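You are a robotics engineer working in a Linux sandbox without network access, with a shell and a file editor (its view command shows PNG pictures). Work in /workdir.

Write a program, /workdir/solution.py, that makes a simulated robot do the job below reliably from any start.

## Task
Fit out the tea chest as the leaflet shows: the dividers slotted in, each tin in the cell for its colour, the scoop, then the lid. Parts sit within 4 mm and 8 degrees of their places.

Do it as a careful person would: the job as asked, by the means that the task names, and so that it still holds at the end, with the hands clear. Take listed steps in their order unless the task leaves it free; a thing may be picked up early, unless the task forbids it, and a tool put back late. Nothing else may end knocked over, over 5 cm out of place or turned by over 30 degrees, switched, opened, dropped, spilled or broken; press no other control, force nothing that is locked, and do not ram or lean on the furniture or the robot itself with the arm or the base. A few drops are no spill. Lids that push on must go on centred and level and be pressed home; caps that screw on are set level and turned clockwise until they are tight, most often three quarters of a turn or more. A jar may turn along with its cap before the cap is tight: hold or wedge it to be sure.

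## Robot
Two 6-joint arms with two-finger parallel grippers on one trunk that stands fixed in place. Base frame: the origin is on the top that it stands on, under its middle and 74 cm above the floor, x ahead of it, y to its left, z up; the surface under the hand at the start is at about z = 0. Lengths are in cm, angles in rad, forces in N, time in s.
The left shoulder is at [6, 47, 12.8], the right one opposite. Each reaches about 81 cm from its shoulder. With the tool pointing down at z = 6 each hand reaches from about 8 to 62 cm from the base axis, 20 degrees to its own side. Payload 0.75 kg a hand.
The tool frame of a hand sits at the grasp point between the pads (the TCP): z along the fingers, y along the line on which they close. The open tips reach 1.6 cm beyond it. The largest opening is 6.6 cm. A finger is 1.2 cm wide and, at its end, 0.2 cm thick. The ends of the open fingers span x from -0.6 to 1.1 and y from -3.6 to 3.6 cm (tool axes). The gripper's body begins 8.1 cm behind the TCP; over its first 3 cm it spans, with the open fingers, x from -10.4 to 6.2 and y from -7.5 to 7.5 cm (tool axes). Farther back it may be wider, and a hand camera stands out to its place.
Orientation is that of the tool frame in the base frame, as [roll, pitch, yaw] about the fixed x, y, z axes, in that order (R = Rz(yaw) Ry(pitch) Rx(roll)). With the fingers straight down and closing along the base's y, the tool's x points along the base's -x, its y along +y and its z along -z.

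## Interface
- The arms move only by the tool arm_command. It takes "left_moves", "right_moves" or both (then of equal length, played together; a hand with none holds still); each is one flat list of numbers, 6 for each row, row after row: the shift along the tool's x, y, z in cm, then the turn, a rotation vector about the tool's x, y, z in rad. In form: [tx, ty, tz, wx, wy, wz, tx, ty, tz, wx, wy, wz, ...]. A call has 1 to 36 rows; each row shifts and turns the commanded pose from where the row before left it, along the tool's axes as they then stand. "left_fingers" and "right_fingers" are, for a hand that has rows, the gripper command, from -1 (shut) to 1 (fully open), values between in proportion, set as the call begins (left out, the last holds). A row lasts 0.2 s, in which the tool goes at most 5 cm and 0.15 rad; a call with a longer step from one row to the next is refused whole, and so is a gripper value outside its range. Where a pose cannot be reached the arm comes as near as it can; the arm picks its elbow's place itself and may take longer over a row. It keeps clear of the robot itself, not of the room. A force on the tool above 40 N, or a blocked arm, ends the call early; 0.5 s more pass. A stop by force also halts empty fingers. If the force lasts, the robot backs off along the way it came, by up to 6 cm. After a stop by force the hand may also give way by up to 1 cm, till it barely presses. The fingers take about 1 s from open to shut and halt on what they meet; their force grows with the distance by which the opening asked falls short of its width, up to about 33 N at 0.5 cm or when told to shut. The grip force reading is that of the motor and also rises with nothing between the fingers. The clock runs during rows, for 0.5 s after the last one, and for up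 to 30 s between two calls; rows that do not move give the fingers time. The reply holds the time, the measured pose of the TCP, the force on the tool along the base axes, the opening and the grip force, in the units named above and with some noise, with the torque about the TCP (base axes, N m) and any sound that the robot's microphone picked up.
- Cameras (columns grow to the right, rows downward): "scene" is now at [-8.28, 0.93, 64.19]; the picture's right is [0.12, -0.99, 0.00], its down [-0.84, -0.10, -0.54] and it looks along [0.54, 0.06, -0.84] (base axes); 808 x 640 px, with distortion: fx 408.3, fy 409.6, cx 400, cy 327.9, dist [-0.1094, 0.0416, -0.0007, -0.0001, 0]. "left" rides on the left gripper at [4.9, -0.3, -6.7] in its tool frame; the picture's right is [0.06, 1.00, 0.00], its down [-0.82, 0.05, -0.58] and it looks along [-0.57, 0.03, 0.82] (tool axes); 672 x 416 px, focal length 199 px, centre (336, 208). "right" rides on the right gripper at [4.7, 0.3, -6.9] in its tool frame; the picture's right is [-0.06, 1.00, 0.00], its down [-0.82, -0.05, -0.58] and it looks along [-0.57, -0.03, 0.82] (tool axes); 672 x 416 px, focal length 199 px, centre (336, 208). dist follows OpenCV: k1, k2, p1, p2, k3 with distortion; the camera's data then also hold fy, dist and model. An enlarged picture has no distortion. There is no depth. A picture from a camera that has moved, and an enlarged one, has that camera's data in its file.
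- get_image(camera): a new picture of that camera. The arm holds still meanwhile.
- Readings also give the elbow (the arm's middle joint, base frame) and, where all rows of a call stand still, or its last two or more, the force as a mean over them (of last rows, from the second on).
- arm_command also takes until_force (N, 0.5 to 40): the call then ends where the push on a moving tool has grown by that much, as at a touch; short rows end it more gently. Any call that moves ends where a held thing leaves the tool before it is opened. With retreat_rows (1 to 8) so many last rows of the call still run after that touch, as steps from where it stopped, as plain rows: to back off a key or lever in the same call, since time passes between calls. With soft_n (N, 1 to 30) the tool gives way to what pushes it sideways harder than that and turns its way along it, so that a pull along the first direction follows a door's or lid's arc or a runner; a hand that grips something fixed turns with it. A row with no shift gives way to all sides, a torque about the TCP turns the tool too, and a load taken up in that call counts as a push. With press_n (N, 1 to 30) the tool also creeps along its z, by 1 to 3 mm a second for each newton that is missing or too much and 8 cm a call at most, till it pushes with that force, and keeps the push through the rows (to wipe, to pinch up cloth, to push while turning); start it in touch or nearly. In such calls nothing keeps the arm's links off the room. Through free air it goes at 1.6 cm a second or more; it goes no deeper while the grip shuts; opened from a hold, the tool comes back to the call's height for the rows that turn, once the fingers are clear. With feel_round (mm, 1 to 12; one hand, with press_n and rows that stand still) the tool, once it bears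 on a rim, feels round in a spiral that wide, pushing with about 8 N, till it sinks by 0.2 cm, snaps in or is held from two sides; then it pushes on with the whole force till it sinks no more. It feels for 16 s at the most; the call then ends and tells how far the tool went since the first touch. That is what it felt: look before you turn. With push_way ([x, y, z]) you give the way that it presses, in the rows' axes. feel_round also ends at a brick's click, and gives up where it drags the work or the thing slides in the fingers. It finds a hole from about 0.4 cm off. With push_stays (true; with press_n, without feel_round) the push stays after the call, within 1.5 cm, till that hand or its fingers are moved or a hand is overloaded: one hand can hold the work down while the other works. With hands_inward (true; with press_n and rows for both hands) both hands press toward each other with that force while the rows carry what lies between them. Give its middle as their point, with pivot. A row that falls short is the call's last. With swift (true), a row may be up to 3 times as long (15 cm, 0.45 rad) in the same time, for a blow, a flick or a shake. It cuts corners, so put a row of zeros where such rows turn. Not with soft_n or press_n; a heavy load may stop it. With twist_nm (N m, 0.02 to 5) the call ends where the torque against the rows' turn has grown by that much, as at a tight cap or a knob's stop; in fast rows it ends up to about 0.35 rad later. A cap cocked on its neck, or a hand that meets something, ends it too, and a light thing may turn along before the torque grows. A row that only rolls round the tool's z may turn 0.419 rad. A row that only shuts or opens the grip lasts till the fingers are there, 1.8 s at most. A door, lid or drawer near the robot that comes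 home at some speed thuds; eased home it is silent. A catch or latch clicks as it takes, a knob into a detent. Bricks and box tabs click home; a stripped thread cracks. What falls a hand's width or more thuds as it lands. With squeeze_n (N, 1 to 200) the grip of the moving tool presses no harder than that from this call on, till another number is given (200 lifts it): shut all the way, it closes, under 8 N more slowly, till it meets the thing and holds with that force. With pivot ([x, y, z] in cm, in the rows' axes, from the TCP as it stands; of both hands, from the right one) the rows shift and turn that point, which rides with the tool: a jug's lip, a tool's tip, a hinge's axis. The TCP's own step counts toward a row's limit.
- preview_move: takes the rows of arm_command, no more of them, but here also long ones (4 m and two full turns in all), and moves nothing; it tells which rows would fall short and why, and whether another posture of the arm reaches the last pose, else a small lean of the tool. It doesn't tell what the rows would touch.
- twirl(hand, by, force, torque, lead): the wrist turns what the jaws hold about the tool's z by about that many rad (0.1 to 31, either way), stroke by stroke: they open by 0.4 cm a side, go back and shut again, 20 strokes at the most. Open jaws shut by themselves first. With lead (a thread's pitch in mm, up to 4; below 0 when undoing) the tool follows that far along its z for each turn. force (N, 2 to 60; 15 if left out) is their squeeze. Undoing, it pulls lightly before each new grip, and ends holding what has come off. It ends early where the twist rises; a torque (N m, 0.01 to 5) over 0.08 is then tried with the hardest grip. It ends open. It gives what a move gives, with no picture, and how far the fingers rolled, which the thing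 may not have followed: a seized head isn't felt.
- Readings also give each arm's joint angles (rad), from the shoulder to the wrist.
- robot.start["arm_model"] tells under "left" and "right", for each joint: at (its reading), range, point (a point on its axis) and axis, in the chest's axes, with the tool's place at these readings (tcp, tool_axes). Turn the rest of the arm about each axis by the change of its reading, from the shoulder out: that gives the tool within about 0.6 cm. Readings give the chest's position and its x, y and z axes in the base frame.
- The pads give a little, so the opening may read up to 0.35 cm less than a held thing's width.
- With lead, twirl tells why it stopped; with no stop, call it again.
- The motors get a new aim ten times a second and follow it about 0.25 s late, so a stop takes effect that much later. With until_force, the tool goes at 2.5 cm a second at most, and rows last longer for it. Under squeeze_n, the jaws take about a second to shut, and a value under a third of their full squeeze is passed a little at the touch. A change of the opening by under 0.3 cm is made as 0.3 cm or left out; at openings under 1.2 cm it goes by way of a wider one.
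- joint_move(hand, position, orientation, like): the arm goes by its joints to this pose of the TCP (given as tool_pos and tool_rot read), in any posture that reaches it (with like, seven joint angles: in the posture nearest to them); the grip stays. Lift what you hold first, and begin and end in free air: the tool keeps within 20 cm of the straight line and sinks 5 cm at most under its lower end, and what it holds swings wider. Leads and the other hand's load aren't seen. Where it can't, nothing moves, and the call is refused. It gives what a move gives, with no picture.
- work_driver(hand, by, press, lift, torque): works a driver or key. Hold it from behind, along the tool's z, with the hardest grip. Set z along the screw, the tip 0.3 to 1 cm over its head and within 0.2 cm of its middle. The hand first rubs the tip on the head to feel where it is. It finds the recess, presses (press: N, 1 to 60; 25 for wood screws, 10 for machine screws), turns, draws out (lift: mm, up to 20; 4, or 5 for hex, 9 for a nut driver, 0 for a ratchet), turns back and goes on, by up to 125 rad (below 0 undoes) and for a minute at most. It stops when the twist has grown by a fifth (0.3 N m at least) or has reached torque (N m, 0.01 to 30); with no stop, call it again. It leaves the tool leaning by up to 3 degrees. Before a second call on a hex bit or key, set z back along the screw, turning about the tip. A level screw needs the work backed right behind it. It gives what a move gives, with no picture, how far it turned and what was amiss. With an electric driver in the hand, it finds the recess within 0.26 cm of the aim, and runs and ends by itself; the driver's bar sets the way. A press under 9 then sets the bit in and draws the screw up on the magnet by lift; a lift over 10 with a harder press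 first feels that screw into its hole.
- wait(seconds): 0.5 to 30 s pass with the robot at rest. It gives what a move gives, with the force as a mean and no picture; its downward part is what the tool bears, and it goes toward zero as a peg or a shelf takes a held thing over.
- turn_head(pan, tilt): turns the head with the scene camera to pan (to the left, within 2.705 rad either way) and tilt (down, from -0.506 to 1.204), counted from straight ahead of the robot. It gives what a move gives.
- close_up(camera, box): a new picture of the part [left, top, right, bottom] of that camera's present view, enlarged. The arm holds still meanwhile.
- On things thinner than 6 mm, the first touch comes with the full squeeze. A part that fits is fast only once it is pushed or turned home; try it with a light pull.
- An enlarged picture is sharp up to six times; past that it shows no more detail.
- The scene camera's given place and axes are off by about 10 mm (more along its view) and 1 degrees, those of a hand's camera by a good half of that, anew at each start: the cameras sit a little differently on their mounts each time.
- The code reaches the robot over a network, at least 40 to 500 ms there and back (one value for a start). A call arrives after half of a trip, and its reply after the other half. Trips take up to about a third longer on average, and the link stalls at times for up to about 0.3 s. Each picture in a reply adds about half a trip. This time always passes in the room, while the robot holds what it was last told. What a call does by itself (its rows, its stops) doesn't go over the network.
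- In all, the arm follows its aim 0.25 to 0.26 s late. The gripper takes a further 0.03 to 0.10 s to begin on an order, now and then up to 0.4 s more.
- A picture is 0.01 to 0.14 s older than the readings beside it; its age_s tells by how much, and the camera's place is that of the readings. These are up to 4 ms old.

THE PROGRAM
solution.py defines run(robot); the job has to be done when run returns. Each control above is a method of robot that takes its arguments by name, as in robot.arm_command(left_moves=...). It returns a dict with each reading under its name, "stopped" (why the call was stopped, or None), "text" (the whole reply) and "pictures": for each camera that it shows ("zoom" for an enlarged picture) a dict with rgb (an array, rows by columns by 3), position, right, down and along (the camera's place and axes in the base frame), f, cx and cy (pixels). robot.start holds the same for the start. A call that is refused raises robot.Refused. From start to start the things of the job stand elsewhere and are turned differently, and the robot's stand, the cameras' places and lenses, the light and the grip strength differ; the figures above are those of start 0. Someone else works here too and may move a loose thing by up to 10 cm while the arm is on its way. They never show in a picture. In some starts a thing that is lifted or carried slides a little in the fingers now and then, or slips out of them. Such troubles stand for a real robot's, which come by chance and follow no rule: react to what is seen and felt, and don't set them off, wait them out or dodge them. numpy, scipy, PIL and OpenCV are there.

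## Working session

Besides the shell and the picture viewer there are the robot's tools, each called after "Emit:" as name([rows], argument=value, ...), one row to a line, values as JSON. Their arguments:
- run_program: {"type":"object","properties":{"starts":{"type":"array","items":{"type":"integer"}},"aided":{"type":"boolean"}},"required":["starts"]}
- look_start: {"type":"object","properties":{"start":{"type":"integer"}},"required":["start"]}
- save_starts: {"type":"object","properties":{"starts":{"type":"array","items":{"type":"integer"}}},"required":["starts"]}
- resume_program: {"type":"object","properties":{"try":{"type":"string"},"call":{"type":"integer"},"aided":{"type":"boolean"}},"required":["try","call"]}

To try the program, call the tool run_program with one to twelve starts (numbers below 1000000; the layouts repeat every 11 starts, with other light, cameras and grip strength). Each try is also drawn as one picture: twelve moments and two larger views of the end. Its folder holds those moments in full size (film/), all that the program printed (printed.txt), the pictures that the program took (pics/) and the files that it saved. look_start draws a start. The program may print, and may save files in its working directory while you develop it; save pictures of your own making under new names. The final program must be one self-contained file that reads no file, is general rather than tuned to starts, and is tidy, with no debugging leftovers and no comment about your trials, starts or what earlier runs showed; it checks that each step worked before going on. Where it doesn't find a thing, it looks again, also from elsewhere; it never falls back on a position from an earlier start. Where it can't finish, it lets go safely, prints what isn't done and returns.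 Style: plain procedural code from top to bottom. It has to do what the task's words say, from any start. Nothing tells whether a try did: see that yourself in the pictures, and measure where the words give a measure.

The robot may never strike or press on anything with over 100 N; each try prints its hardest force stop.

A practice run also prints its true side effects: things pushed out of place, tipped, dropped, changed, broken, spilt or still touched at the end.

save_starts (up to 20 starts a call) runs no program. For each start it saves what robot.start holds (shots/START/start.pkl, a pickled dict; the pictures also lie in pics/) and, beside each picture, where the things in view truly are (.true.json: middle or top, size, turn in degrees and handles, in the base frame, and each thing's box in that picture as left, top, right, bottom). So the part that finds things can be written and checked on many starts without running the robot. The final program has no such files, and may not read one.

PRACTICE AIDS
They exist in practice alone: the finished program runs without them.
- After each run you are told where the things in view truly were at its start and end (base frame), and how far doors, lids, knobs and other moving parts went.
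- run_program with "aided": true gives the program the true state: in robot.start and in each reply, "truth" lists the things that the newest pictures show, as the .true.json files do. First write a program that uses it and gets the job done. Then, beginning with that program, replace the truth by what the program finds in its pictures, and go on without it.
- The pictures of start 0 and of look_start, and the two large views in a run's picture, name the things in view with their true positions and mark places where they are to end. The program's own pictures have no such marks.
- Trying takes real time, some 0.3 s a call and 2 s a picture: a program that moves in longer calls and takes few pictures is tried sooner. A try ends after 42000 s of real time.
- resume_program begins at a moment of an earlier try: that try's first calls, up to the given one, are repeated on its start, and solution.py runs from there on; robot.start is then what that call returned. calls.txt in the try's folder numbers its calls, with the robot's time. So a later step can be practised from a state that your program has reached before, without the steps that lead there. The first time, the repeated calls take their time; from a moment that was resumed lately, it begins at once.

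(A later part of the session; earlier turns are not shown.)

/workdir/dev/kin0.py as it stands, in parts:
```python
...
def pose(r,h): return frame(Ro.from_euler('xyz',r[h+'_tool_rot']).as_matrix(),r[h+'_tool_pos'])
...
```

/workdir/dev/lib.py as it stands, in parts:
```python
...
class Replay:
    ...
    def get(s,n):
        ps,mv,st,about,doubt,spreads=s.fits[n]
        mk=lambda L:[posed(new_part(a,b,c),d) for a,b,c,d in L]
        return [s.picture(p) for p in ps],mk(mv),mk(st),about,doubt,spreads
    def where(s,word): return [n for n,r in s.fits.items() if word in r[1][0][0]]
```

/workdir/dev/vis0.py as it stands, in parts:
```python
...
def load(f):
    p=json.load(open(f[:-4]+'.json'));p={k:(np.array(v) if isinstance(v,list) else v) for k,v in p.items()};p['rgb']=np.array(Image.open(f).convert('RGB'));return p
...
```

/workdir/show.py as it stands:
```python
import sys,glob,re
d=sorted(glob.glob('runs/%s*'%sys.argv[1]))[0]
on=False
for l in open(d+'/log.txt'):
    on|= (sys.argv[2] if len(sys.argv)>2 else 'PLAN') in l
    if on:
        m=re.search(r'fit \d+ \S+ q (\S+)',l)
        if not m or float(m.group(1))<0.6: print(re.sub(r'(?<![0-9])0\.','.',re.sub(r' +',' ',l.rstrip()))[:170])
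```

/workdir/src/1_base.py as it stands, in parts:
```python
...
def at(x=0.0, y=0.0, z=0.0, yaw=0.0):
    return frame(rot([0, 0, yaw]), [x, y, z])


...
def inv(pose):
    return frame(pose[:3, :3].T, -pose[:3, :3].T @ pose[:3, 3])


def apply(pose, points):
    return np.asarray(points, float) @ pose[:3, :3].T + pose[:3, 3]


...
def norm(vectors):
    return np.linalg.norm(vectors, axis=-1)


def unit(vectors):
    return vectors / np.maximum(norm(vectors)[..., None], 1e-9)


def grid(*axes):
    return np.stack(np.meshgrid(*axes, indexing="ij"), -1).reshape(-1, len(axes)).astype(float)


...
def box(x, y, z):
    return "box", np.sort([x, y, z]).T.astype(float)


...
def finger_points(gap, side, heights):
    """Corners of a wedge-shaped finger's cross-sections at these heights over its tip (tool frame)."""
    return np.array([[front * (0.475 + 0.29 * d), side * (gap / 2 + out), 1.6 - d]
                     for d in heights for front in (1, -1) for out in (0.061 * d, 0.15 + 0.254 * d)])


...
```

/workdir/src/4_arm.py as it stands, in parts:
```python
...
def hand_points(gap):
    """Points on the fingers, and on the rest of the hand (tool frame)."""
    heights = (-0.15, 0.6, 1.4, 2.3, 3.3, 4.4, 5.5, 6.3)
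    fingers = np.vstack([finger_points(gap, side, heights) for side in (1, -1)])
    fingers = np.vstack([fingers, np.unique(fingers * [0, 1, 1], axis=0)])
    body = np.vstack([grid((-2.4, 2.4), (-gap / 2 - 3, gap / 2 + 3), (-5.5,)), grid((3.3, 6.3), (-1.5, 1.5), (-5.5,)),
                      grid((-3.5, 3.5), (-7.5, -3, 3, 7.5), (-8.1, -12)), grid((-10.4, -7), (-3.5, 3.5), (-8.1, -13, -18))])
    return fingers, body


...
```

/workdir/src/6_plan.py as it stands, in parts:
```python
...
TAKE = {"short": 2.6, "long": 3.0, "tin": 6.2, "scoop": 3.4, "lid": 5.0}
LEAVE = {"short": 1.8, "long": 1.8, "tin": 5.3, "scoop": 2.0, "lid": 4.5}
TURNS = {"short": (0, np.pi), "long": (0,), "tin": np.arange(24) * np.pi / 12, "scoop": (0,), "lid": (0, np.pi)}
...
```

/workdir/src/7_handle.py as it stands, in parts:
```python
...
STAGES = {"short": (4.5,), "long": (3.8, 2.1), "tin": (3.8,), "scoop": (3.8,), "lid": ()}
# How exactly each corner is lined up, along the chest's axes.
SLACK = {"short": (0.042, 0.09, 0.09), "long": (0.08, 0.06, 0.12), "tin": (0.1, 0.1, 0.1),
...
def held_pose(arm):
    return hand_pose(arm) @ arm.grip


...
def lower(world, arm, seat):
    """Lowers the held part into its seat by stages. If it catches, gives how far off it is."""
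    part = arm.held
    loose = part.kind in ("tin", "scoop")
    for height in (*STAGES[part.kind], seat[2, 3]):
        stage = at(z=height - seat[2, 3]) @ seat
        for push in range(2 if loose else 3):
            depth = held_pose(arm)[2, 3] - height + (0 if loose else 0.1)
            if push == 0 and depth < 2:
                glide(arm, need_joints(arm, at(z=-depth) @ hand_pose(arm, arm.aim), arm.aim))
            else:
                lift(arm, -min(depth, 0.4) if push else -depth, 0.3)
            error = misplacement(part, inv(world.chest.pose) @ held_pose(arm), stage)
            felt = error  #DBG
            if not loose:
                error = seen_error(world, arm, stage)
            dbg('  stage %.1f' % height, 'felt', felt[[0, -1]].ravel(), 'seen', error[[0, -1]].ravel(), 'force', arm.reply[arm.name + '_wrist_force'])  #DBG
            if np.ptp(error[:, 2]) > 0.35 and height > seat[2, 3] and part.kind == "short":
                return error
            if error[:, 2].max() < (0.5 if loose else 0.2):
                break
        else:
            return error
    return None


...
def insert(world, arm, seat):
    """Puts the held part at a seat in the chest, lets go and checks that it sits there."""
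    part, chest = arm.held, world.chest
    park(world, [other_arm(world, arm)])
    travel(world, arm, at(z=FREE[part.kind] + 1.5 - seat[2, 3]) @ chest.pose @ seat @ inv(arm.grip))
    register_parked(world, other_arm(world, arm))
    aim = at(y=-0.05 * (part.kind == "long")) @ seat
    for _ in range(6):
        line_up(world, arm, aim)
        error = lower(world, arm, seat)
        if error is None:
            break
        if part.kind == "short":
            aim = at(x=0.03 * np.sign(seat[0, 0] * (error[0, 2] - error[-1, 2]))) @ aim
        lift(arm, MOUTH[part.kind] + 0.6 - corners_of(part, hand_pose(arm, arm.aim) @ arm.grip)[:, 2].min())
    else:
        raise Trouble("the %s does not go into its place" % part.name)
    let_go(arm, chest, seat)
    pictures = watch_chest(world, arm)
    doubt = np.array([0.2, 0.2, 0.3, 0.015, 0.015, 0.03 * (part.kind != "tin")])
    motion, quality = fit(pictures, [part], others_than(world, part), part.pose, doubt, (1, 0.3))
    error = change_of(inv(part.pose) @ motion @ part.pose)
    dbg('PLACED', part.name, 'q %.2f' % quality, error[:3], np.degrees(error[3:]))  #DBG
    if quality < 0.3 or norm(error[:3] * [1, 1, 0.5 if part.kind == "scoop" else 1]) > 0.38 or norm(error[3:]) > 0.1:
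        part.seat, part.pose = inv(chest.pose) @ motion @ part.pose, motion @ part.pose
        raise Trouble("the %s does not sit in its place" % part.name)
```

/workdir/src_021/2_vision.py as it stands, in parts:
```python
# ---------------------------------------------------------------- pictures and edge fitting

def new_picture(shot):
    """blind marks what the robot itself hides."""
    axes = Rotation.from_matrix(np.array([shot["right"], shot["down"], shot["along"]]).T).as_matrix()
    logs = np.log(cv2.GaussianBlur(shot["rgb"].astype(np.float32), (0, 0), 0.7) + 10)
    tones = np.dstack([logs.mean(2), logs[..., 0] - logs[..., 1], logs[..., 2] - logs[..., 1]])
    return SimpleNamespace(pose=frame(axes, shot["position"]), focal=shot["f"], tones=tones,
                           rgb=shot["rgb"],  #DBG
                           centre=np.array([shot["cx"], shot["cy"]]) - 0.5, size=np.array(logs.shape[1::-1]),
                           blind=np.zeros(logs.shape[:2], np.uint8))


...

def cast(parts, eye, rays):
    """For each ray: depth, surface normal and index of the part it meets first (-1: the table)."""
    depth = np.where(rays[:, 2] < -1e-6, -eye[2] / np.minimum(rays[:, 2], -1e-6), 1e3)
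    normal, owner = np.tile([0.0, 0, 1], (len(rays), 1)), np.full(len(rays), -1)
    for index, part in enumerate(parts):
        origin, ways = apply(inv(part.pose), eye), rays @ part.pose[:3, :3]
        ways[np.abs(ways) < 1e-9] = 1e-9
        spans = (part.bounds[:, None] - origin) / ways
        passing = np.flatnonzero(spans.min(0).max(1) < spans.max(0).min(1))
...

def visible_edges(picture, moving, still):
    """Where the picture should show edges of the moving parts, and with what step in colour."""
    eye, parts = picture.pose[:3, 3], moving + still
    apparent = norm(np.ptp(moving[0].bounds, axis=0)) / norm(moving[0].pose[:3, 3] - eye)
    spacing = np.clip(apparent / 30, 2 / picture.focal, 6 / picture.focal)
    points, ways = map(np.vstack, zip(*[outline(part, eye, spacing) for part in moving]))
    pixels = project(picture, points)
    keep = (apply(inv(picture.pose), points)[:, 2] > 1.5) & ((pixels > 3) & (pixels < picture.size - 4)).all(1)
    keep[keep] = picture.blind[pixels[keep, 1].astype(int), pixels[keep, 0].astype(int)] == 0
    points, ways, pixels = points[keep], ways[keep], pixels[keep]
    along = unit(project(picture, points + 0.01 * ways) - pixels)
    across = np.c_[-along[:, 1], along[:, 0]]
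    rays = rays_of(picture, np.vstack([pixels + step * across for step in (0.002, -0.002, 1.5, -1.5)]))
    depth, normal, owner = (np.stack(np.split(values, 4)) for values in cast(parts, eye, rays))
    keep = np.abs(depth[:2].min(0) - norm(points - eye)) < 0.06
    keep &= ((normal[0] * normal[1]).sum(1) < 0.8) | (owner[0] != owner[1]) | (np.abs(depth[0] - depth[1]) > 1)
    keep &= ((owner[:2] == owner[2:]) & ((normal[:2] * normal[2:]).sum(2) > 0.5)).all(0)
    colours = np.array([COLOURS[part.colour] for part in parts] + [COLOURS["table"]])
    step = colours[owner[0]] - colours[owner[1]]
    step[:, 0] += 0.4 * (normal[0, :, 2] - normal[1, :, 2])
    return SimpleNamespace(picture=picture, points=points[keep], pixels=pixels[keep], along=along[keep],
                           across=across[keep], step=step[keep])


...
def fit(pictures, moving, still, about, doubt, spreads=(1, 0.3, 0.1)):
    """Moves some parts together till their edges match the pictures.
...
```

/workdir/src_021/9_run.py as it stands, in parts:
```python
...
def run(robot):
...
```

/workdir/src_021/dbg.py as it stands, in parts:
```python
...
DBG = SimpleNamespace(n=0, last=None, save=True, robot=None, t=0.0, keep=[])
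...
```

```bash
cd /workdir && python3 show.py 021_start25 "PLAN blue" | grep -v "read error\|fit " | cut -c1-150 | awk '/PLAN scoop/{s=1} /PLAN lid/{s=0} !s' | sed 's/felt.*seen \[/seen [/' | head -70; grep -B6 "does not sit" runs/021_start32/log.txt | cut -c1-150
```

```text
 1024 PLAN blue tin left cost 1.16 hold (.14 -.23 5.88 | 180.0 -9.7 120.0) to (-2.60 10.42 1.00 | .0 .0 15.0) 2.4s
 1042 pick error [.06 .02 .12] [-.14 .01 .12] at [24.55 14.99] dz .08
 1044 down error [ .01 -.02 .01] [-.23 .36 .21]
 1046 gap 4.37 force 32.3 grip (-.78 -.04 5.75 | 171.2 4.9 119.4)
 1059 seen error [.07 .11 2.39 .08 .1 2.39] grip (-.55 -.05 5.53 | 170.9 5.1 119.4)
 1072 seen error [ .04 .11 -.13 .04 .11 -.13] grip (-.57 -.05 5.56 | 170.9 5.0 119.4)
 1083 seen error [-.03 .01 -.03 -.04 -.01 -.03] grip (-.58 -.04 5.56 | 171.0 5.0 119.4)
 1090 stage 3.8 seen [ .07 -.06 .02 .07 -.05 .02] force [-.5, -.7, 1.2]
 1093 stage 1.0 seen [ .13 -.13 .81 .1 -.1 .81] force [-1.4, -.3, 13.9]
 1094 stage 1.0 seen [ .13 -.16 .81 .1 -.12 .81] force [-2.5, 1.1, 17.4]
 1107 seen error [ .06 -.02 2.65 .06 -.02 2.65] grip (-.54 -.05 5.52 | 171.1 4.9 119.4)
 1126 seen error [-.03 -.03 -.09 -.03 -.02 -.09] grip (-.57 -.04 5.57 | 171.1 4.9 119.4)
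 1132 stage 3.8 seen [-.08 -. .1 -.08 -. .1 ] force [.7, -.2, .6]
 1135 stage 1.0 seen [-.01 -.02 .61 -.02 -.01 .61] force [-2.6, -.1, 14.0]
 1137 stage 1.0 seen [ .02 -.08 .61 . -.06 .61] force [-2.7, 2.6, 17.9]
 1150 seen error [.08 .01 2.62 .08 .01 2.62] grip (-.54 -.05 5.52 | 171.1 4.9 119.4)
 1159 seen error [ . .02 -.07 .01 .02 -.07] grip (-.56 -.05 5.55 | 171.1 4.9 119.4)
 1166 stage 3.8 seen [ . -.05 .05 . -.05 .05] force [-.4, .0, .7]
 1169 stage 1.0 seen [ .03 -.11 .62 .03 -.1 .62] force [-.6, -.3, 11.4]
 1170 stage 1.0 seen [ .06 -.16 .61 .04 -.13 .61] force [-2.1, -.5, 15.9]
 1183 seen error [.11 .05 2.64 .11 .05 2.64] grip (-.55 -.05 5.51 | 171.1 4.9 119.4)
 1192 seen error [ .03 .11 -.19 .04 .09 -.19] grip (-.56 -.06 5.52 | 171.0 4.9 119.4)
 1202 seen error [ .06 .08 -.08 .05 .07 -.08] grip (-.57 -.05 5.54 | 171.0 4.8 119.4)
 1209 stage 3.8 seen [.05 .02 .06 .05 .01 .06] force [.4, -.8, .9]
 1212 stage 1.0 seen [ .05 . .58 .05 -.01 .58] force [-1.2, .4, 12.6]
 1214 stage 1.0 seen [ .09 -.06 .57 .08 -.06 .57] force [-1.9, 2.0, 16.3]
 1227 seen error [ . -.03 2.59 .02 -.04 2.59] grip (-.56 -.04 5.50 | 171.1 4.8 119.4)
 1236 seen error [ .02 .13 -.13 .03 .13 -.13] grip (-.57 -.05 5.52 | 171.1 4.8 119.4)
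 1246 seen error [ .07 .08 -.13 .06 .07 -.13] grip (-.57 -.05 5.50 | 171.0 4.8 119.4)
 1253 stage 3.8 seen [-.01 .01 .09 -.01 .02 .09] force [-.4, -.1, 1.4]
 1256 stage 1.0 seen [ .01 .03 .32 -. .04 .32] force [-.5, -1.3, 12.1]
 1261 PLACED blue tin q .64 [.12 .03 .03] [-.34 -.65 -. ]
 1330 PLAN lid right cost .18 hold (-.27 .00 5.18 | 180.0 -9.7 -.0) to (.00 .00 5.00 | .0 .0 -180.0) 1.5s
 1353 pick error [.03 .03 .09] [ .18 .1 -.28] at [ 24.62 -38.54] dz -.26
 1355 down error [-.02 -.03 -.02] [ .22 .11 -.38]
 1357 gap 2.32 force 33.3 grip (-.63 .04 5.01 | 179.8 -9.9 .4)
 1373 seen error [ .09 -.24 1.15 .07 -.23 1.43] grip (-.67 .03 5.00 | 179.7 -9.6 .5)
 1388 seen error [-.11 .03 -.2 -.1 .03 -.09] grip (-.68 .03 4.99 | 179.7 -9.5 .6)
 1399 seen error [ .01 -.05 -.83 -.08 -.01 -.61] grip (-.74 .03 5.59 | 179.8 -8.8 .9)
 1408 stage 5.0 seen [ .01 -.05 .13 -.04 -.03 .18] force [1.0, 1.4, 7.2]
 1416 stage 5.0 seen [ .02 -.05 .14 -.03 -.02 .17] force [1.6, 1.6, 9.9]
 1424 stage 5.0 seen [ .01 -.05 .14 -.05 -.02 .19] force [1.0, .4, 12.9]
 1444 seen error [-.2 -.05 1.39 -.03 -.12 1.56] grip (-.72 .01 5.62 | -179.8 -8.8 .8)
 1459 seen error [-.04 .03 -.03 -.05 .04 .12] grip (-.73 .01 5.59 | -179.8 -8.6 .8)
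 1467 stage 5.0 seen [-.07 .02 .13 -.07 .02 .29] force [1.6, 2.3, 8.1]
 1476 stage 5.0 seen [-.08 .04 .17 -.02 .02 .21] force [1.1, 1.5, 11.8]
 1484 stage 5.0 seen [-.06 .03 .14 -.02 .02 .22] force [-1.0, -1.5, 15.5]
 1505 seen error [-.03 -.16 1.24 -.03 -.16 1.43] grip (-.65 -.02 5.61 | -179.4 -8.1 .7)
 1520 seen error [-.06 .08 -.08 .09 .01 -.07] grip (-.64 -.03 5.61 | -179.4 -8.0 .7)
 1528 stage 5.0 seen [-.15 .04 .16 -.07 . .22] force [1.7, 2.3, 8.1]
 1537 stage 5.0 seen [-.15 .04 .16 -.07 . .21] force [.3, .8, 11.0]
 1545 stage 5.0 seen [-.16 .05 .18 -.06 . .2 ] force [-.9, -.2, 13.7]
 1565 seen error [ .03 -.03 1.62 -.04 . 1.56] grip (-.60 -.03 5.62 | -179.2 -7.6 .6)
 1579 seen error [-.05 .03 -.01 .05 -.01 -.04] grip (-.60 -.04 5.63 | -179.3 -7.7 .6)
 1588 stage 5.0 seen [-.1 -.01 .15 .01 -.05 .17] force [.1, .2, 4.7]
 1599 PLACED lid q .73 [.07 .02 .17] [ .03 -.3 .13]
  313   stage 1.0 felt [ 0.03 -0.02  0.01  0.03 -0.01  0.01] seen [-0.01  0.04  0.12 -0.   -0.06  0.03] force [0.0, -0.3, 2.7]
  320    fit 170 chest q 0.78 n 686 [-0.  0. -0.] [0.02 0.02 0.01]
  320    fit 171 chest q 0.92 n 1136 [ 0.05 -0.03  0.02] [ 0.01 -0.    0.1 ]
  320    fit 172 chest q 0.88 n 603 [ 0.02  0.01 -0.01] [ 0.19 -0.04  0.03]
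  320    fit 173 short_divider q 0.64 n 118 [ 0.05  0.45 -0.24] [-0.34 -0.22 -0.02]
  320 PLACED short divider q 0.64 [ 0.05  0.45 -0.24] [-0.34 -0.22 -0.02]
  320 TROUBLE the short divider does not sit in its place
```

```bash
cd /workdir && python3 - <<'E'
import glob,re,collections
R=collections.defaultdict(list)
for d in sorted(glob.glob('runs/021*')):
    cur=None
    for l in open(d+'/log.txt'):
        if 'PLAN' in l:
            m=re.search(r'PLAN (\w+).* (left|right) cost (\S+) hold \(.*\| \S+ (\S+) (\S+)\) to \(.* (\S+)\)',l); cur=m.groups(); g0=None
        if '  gap' in l: g0=float(re.search(r'grip \(\S+ \S+ (\S+)',l).group(1))
        if 'seen error' in l: g1=float(re.search(r'grip \(\S+ \S+ (\S+)',l).group(1))
        if 'stage 1.0' in l and cur and cur[0] not in('short','long'):
            v=[float(x) for x in re.search(r'felt \[(.*?)\]',l).group(1).split()]; f=float(re.search(r'force \[.*, (\S+)\]',l).group(1))
            R[cur[0]].append('%d/%d z%.2f %dN g%+.1f'%(float(cur[3]),(float(cur[4])+float(cur[5]))%360,v[2],f,g1-g0)); cur=None
for k,v in R.items(): print(k,' | '.join(v).replace('0.','.'))
E
```

```text
yellow 18/150 z.04 1N g-.2 | 25/150 z.33 1N g+.0 | 0/150 z-.01 1N g+.2 | 0/150 z-.00 2N g+.0 | 18/150 z.03 1N g-.1 | 0/210 z.04 4N g-.0 | 25/150 z.01 1N g-.1 | 18/150 z.02 5N g-.2 | 18/150 z-.02 1N g-.2 | 0/150 z-.01 1N g+.0
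red 25/150 z.04 1N g-.2 | 25/150 z.12 1N g-.2 | -18/210 z.03 1N g+.1 | 25/150 z.06 3N g-.2 | 25/150 z.09 1N g-.2 | 18/150 z-.00 1N g-.1 | 25/150 z-.05 2N g-.0 | 25/150 z.07 4N g-.2 | 25/150 z.08 1N g-.2 | 25/150 z.03 2N g-.1
green 25/150 z.03 4N g-.2 | 25/150 z.06 2N g-.1 | 18/150 z.01 3N g-.2 | 18/150 z.06 2N g-.2 | 9/135 z.08 2N g-.2 | 25/150 z.05 2N g-.1 | 25/150 z.15 0N g-.1 | 25/150 z.08 3N g-.2 | 9/135 z.03 4N g-.3 | 25/150 z.05 1N g-.2
black -9/45 z.07 2N g-.3 | -9/45 z.05 2N g+.0 | -9/45 z.13 7N g+.0 | -9/45 z.13 3N g+.0 | -9/45 z.08 6N g-.1 | 0/45 z.06 3N g-.0 | -9/45 z.23 4N g-.0 | -9/45 z.07 2N g-.1 | -9/45 z.34 8N g-.4 | -9/45 z.09 1N g+.0
orange 9/150 z-.06 1N g-.0 | 9/210 z.06 3N g-.1 | 0/150 z-.05 0N g-.0 | 0/150 z-.06 1N g-.1 | 9/150 z-.03 2N g-.1 | 9/150 z-.01 3N g-.1 | 18/150 z.00 4N g-.1 | 9/150 z-.01 2N g-.1 | 9/150 z-.08 1N g-.2 | 0/150 z-.06 2N g-.1
purple 25/150 z.02 0N g-.2 | 25/150 z.06 1N g-.1 | 25/150 z-.03 2N g-.1 | 0/135 z.09 1N g-.1 | 25/150 z.05 1N g-.1 | 25/150 z.01 2N g-.0 | 25/150 z.06 2N g-.1 | 25/150 z.05 2N g-.1 | 25/150 z.02 1N g-.1 | 25/150 z.01 2N g-.2
white 25/150 z.07 1N g-.0 | 25/150 z.03 2N g+.0 | 25/150 z.05 1N g+.1 | 25/150 z.13 3N g-.1 | 25/150 z.12 2N g-.0 | 25/150 z.01 2N g+.0 | 25/150 z.04 1N g+.0 | 25/150 z.11 2N g-.1 | 25/150 z.03 1N g-.0 | 25/150 z.09 3N g-.1
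blue -9/135 z.71 13N g-.3 | -9/135 z.81 13N g-.2 | -9/135 z.90 19N g-.2 | -9/135 z.52 14N g-.2 | -9/135 z.06 3N g+.0 | -9/135 z.26 7N g-.0 | -9/135 z.29 6N g-.1 | 0/135 z.05 1N g-.2 | -9/135 z.42 10N g-.0 | -9/135 z.17 8N g-.0
scoop 0/180 z.18 3N g-.2 | 0/0 z.13 3N g+.2 | 0/180 z.29 3N g-.4 | 0/180 z.35 7N g-.3 | 0/180 z.02 5N g-.1 | 0/180 z.13 4N g-.1 | 0/180 z.13 4N g-.1 | 0/180 z.26 4N g-.2 | 0/180 z.16 3N g-.2 | 0/180 z.16 4N g-.2
```

```bash
cd /workdir && cat > dev/t8.py <<'E'
exec(open('/workdir/dev/lib.py').read())
import cProfile,pstats,time
R=Replay('021_start24')
ns=[n for n in R.fits if 300<n<340]
cases=[R.get(n) for n in ns]
DBG.save=False
dbg_fit=lambda *a:None
def go():
    return [fit(*c) for c in cases]
t=time.process_time(); w=time.time(); r=go(); print(len(cases),time.process_time()-t,time.time()-w)
pickle.dump(r,open('/tmp/r_%s.pkl'%sys.argv[1],'wb'))
if sys.argv[1]=='a':
    cProfile.run('go()','/tmp/p'); pstats.Stats('/tmp/p').sort_stats('tottime').print_stats(9)
else:
    a=pickle.load(open('/tmp/r_a.pkl','rb')); print(np.array([[norm((x[0]@c[1][0].pose-y[0]@c[1][0].pose)[:3,3]),x[1]-y[1]] for x,y,c in zip(a,r,cases)]).T)
E
python3 dev/t8.py a | cut -c1-130 | grep -v "^$"
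```

```text
39 34.13724777 27.389471292495728
Sat Jan  2 18:42:14 2027    /tmp/p
         6443964 function calls in 28.924 seconds
   Ordered by: internal time
   List reduced from 195 to 9 due to restriction <9>
   ncalls  tottime  percall  cumtime  percall filename:lineno(function)
   306129   20.461    0.000   20.461    0.000 {method 'reduce' of 'numpy.ufunc' objects}
      289    3.263    0.011   23.842    0.082 lib:275(cast)
      939    0.733    0.001    3.445    0.004 lib:306(outline)
       82    0.606    0.007    0.876    0.011 lib:369(search_shifts)
    73027    0.158    0.000    0.547    0.000 lib:110(unit)
```

```bash
cd /workdir && python3 - <<'E'
def sub(f,a,b):
    s=open(f).read(); assert s.count(a)==1,(f,a,s.count(a)); open(f,'w').write(s.replace(a,b))
v='src/2_vision.py'
s=open(v).read()
a=s.index('def cast('); b=s.index('def visible_edges')
s=s[:a]+'''def slabs(bounds, origin, ways):
    """Along each axis (rows), where each ray (columns) enters and leaves the bounds."""
    low, high = (bounds - origin)[..., None] / ways
    return np.minimum(low, high), np.maximum(low, high)


def cast(parts, eye, rays):
    """For each ray: depth, surface normal and index of the part it meets first (-1: the table)."""
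    depth = np.where(rays[:, 2] < -1e-6, -eye[2] / np.minimum(rays[:, 2], -1e-6), 1e3)
    normal, owner = np.tile([0.0, 0, 1], (len(rays), 1)), np.full(len(rays), -1)
    for index, part in enumerate(parts):
        origin, ways = apply(inv(part.pose), eye), part.pose[:3, :3].T @ rays.T
        ways[np.abs(ways) < 1e-9] = 1e-9
        near, far = slabs(part.bounds, origin, ways)
        passing = np.flatnonzero(near.max(0) < far.min(0))
        ways = np.ascontiguousarray(ways[:, passing])
        for shape, bounds in part.solids if len(passing) else ():
            near, far = slabs(bounds, origin, ways)
            if shape == "cylinder":
                offset, radius = origin[:2] - bounds.mean(0)[:2], (bounds[1, 0] - bounds[0, 0]) / 2
                a, b = ways[0] ** 2 + ways[1] ** 2, offset @ ways[:2]
                square = b * b - a * (offset @ offset - radius ** 2)
                root = np.sqrt(np.maximum(square, 0))
                near[0], far[0] = np.where(square > 0, (-b - root) / a, 1e6), (root - b) / a
                near[1], far[1] = -1e6, 1e6
            entry = near.max(0)
            hit = np.flatnonzero(entry < far.min(0))
            hit = hit[(entry[hit] > 0) & (entry[hit] < depth[passing[hit]])]
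            if len(hit):
                face = near[:, hit].argmax(0)
                normals = -np.eye(3)[face] * np.sign(ways[:, hit].T)
                if shape == "cylinder":
                    normals[face == 0, :2] = unit(offset + (ways[:2, hit] * entry[hit]).T)[face == 0]
                depth[passing[hit]], owner[passing[hit]] = entry[hit], index
                normal[passing[hit]] = normals @ part.pose[:3, :3].T
    return depth, normal, owner


def box_edges(bounds):
    """Start and span of each edge of a box."""
    corners = np.where(CORNERS, bounds[1], bounds[0])
    return [np.hstack([corners[CORNERS[:, axis] == 0], np.tile(span, (4, 1))])
            for axis, span in enumerate(np.diag(bounds[1] - bounds[0])) if span[axis] > 0.3]


def outline(part, eye, spacing):
    """Points and directions along all the part's edges, spacing rad apart as seen from eye."""
    eye = apply(inv(part.pose), eye)
    points, ways, lines = [], [], [np.zeros((0, 6))]
    for shape, bounds in part.solids:
        if shape == "box":
            lines += box_edges(bounds)
            continue
        middle, (low, high), radius = bounds.mean(0), bounds[:, 2], (bounds[1, 0] - bounds[0, 0]) / 2
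        count = max(8, int(2 * np.pi * radius / (spacing * norm(middle - eye))))
        angles = np.arange(count) * 2 * np.pi / count
        for z in (low, high):
            points.append([*middle[:2], z] + radius * np.c_[np.cos(angles), np.sin(angles), 0 * angles])
            ways.append(np.c_[-np.sin(angles), np.cos(angles), 0 * angles])
        away = (eye - middle)[:2]
        for side in (1, -1) if norm(away) > radius else ():
            angle = np.arctan2(away[1], away[0]) + side * np.arccos(radius / norm(away))
            foot = middle[:2] + radius * np.array([np.cos(angle), np.sin(angle)])
            lines.append([[*foot, low, 0, 0, high - low]])
    starts, spans = np.split(np.vstack(lines), 2, axis=1)
    counts = np.maximum(norm(spans) / (spacing * np.maximum(norm(starts + spans / 2 - eye), 5)), 1).astype(int)
    line = np.repeat(np.arange(len(counts)), counts)
    shares = (np.arange(len(line)) - (np.cumsum(counts) - counts)[line] + 0.5) / counts[line]
    points.append(starts[line] + spans[line] * shares[:, None])
    ways.append(unit(spans)[line])
    return apply(part.pose, np.vstack(points)), np.vstack(ways) @ part.pose[:3, :3].T


'''+s[b:]
s=s.replace('''def new_picture(shot):''','''CORNERS = grid(*[(0, 1)] * 3)


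def new_picture(shot):''')
s=s.replace('''pictures and edge fitting

CORNERS''','''pictures and edge fitting

CORNERS''')
open(v,'w').write(s)
sub('src/1_base.py','''    return np.linalg.norm(vectors, axis=-1)''','''    vectors = np.asarray(vectors)
    return np.sqrt(np.einsum("...i,...i", vectors, vectors))''')
h='src/7_handle.py'
sub(h,'''    loose = part.kind in ("tin", "scoop")
    for height in (*STAGES[part.kind], seat[2, 3]):
        stage = at(z=height - seat[2, 3]) @ seat
        for push in range(2 if loose else 3):
            depth = held_pose(arm)[2, 3] - height + (0 if loose else 0.1)
''','''    loose, (beyond, short) = part.kind in ("tin", "scoop"), DEPTHS[part.kind]
    for height in (*STAGES[part.kind], seat[2, 3]):
        stage = at(z=height - seat[2, 3]) @ seat
        for push in range(2 if loose else 3):
            depth = held_pose(arm)[2, 3] - height + beyond
''')
sub(h,'''            if error[:, 2].max() < (0.5 if loose else 0.2):''','''            if error[:, 2].max() < (short if height == seat[2, 3] else min(short, 0.5)):''')
sub(h,'''# How exactly each corner''','''# How far beyond each stage the hand aims, and by how much the part may stay short of it.
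DEPTHS = {"short": (0.1, 0.22), "long": (0.1, 0.22), "tin": (-0.2, 1.1), "scoop": (-0.2, 0.7), "lid": (-0.05, 0.45)}
# How exactly each corner''')
sub(h,'''    doubt = np.array([0.2, 0.2, 0.3, 0.015, 0.015, 0.03 * (part.kind != "tin")])
''','''    play = {"tin": 0.15, "scoop": 0.25, "lid": 0.15}.get(part.kind, 0.04)
    doubt = np.array([play, play, 0.3, 0.015, 0.015, 0.1 * play * (part.kind != "tin")])
''')
sub('src/6_plan.py','"tin": 5.3,','"tin": 5.1,')
sub('src/4_arm.py','''    heights = (-0.15, 0.6, 1.4, 2.3, 3.3, 4.4, 5.5, 6.3)
    fingers = np.vstack([finger_points(gap, side, heights) for side in (1, -1)])
''','''    heights = (-0.1, 0.6, 1.3, 1.8, 2.4, 3.3, 4.4, 5.5, 6.3)
    fingers = np.vstack([finger_points(gap, side, heights) for side in (1, -1)])
    fingers[:, 0] += 0.3 * np.sign(fingers[:, 0]) * (fingers[:, 2] < 0.5)
''')
E
python3 dev/t8.py b; python3 dev/t8.py a | cut -c1-130 | grep -v "^$" | tail -10
```

```text
39 6.115529228 3.0936052799224854
[[0. 0. 0. 0. 0. 0. 0. 0. 0. 0. 0. 0. 0. 0. 0. 0. 0. 0. 0. 0. 0. 0. 0. 0. 0. 0. 0. 0. 0. 0. 0. 0. 0. 0. 0. 0. 0. 0. 0.]
 [0. 0. 0. 0. 0. 0. 0. 0. 0. 0. 0. 0. 0. 0. 0. 0. 0. 0. 0. 0. 0. 0. 0. 0. 0. 0. 0. 0. 0. 0. 0. 0. 0. 0. 0. 0. 0. 0. 0.]]
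   ncalls  tottime  percall  cumtime  percall filename:lineno(function)
      289    0.729    0.003    1.611    0.006 lib:285(cast)
       82    0.510    0.006    0.766    0.009 lib:387(search_shifts)
    19376    0.452    0.000    0.452    0.000 lib:279(slabs)
    48516    0.252    0.000    0.252    0.000 {method 'reduce' of 'numpy.ufunc' objects}
      939    0.093    0.000    0.527    0.001 lib:324(outline)
     6240    0.092    0.000    0.278    0.000 lib:317(box_edges)
      289    0.088    0.000    2.422    0.008 lib:352(visible_edges)
     1136    0.065    0.000    0.065    0.000 {remap}
```

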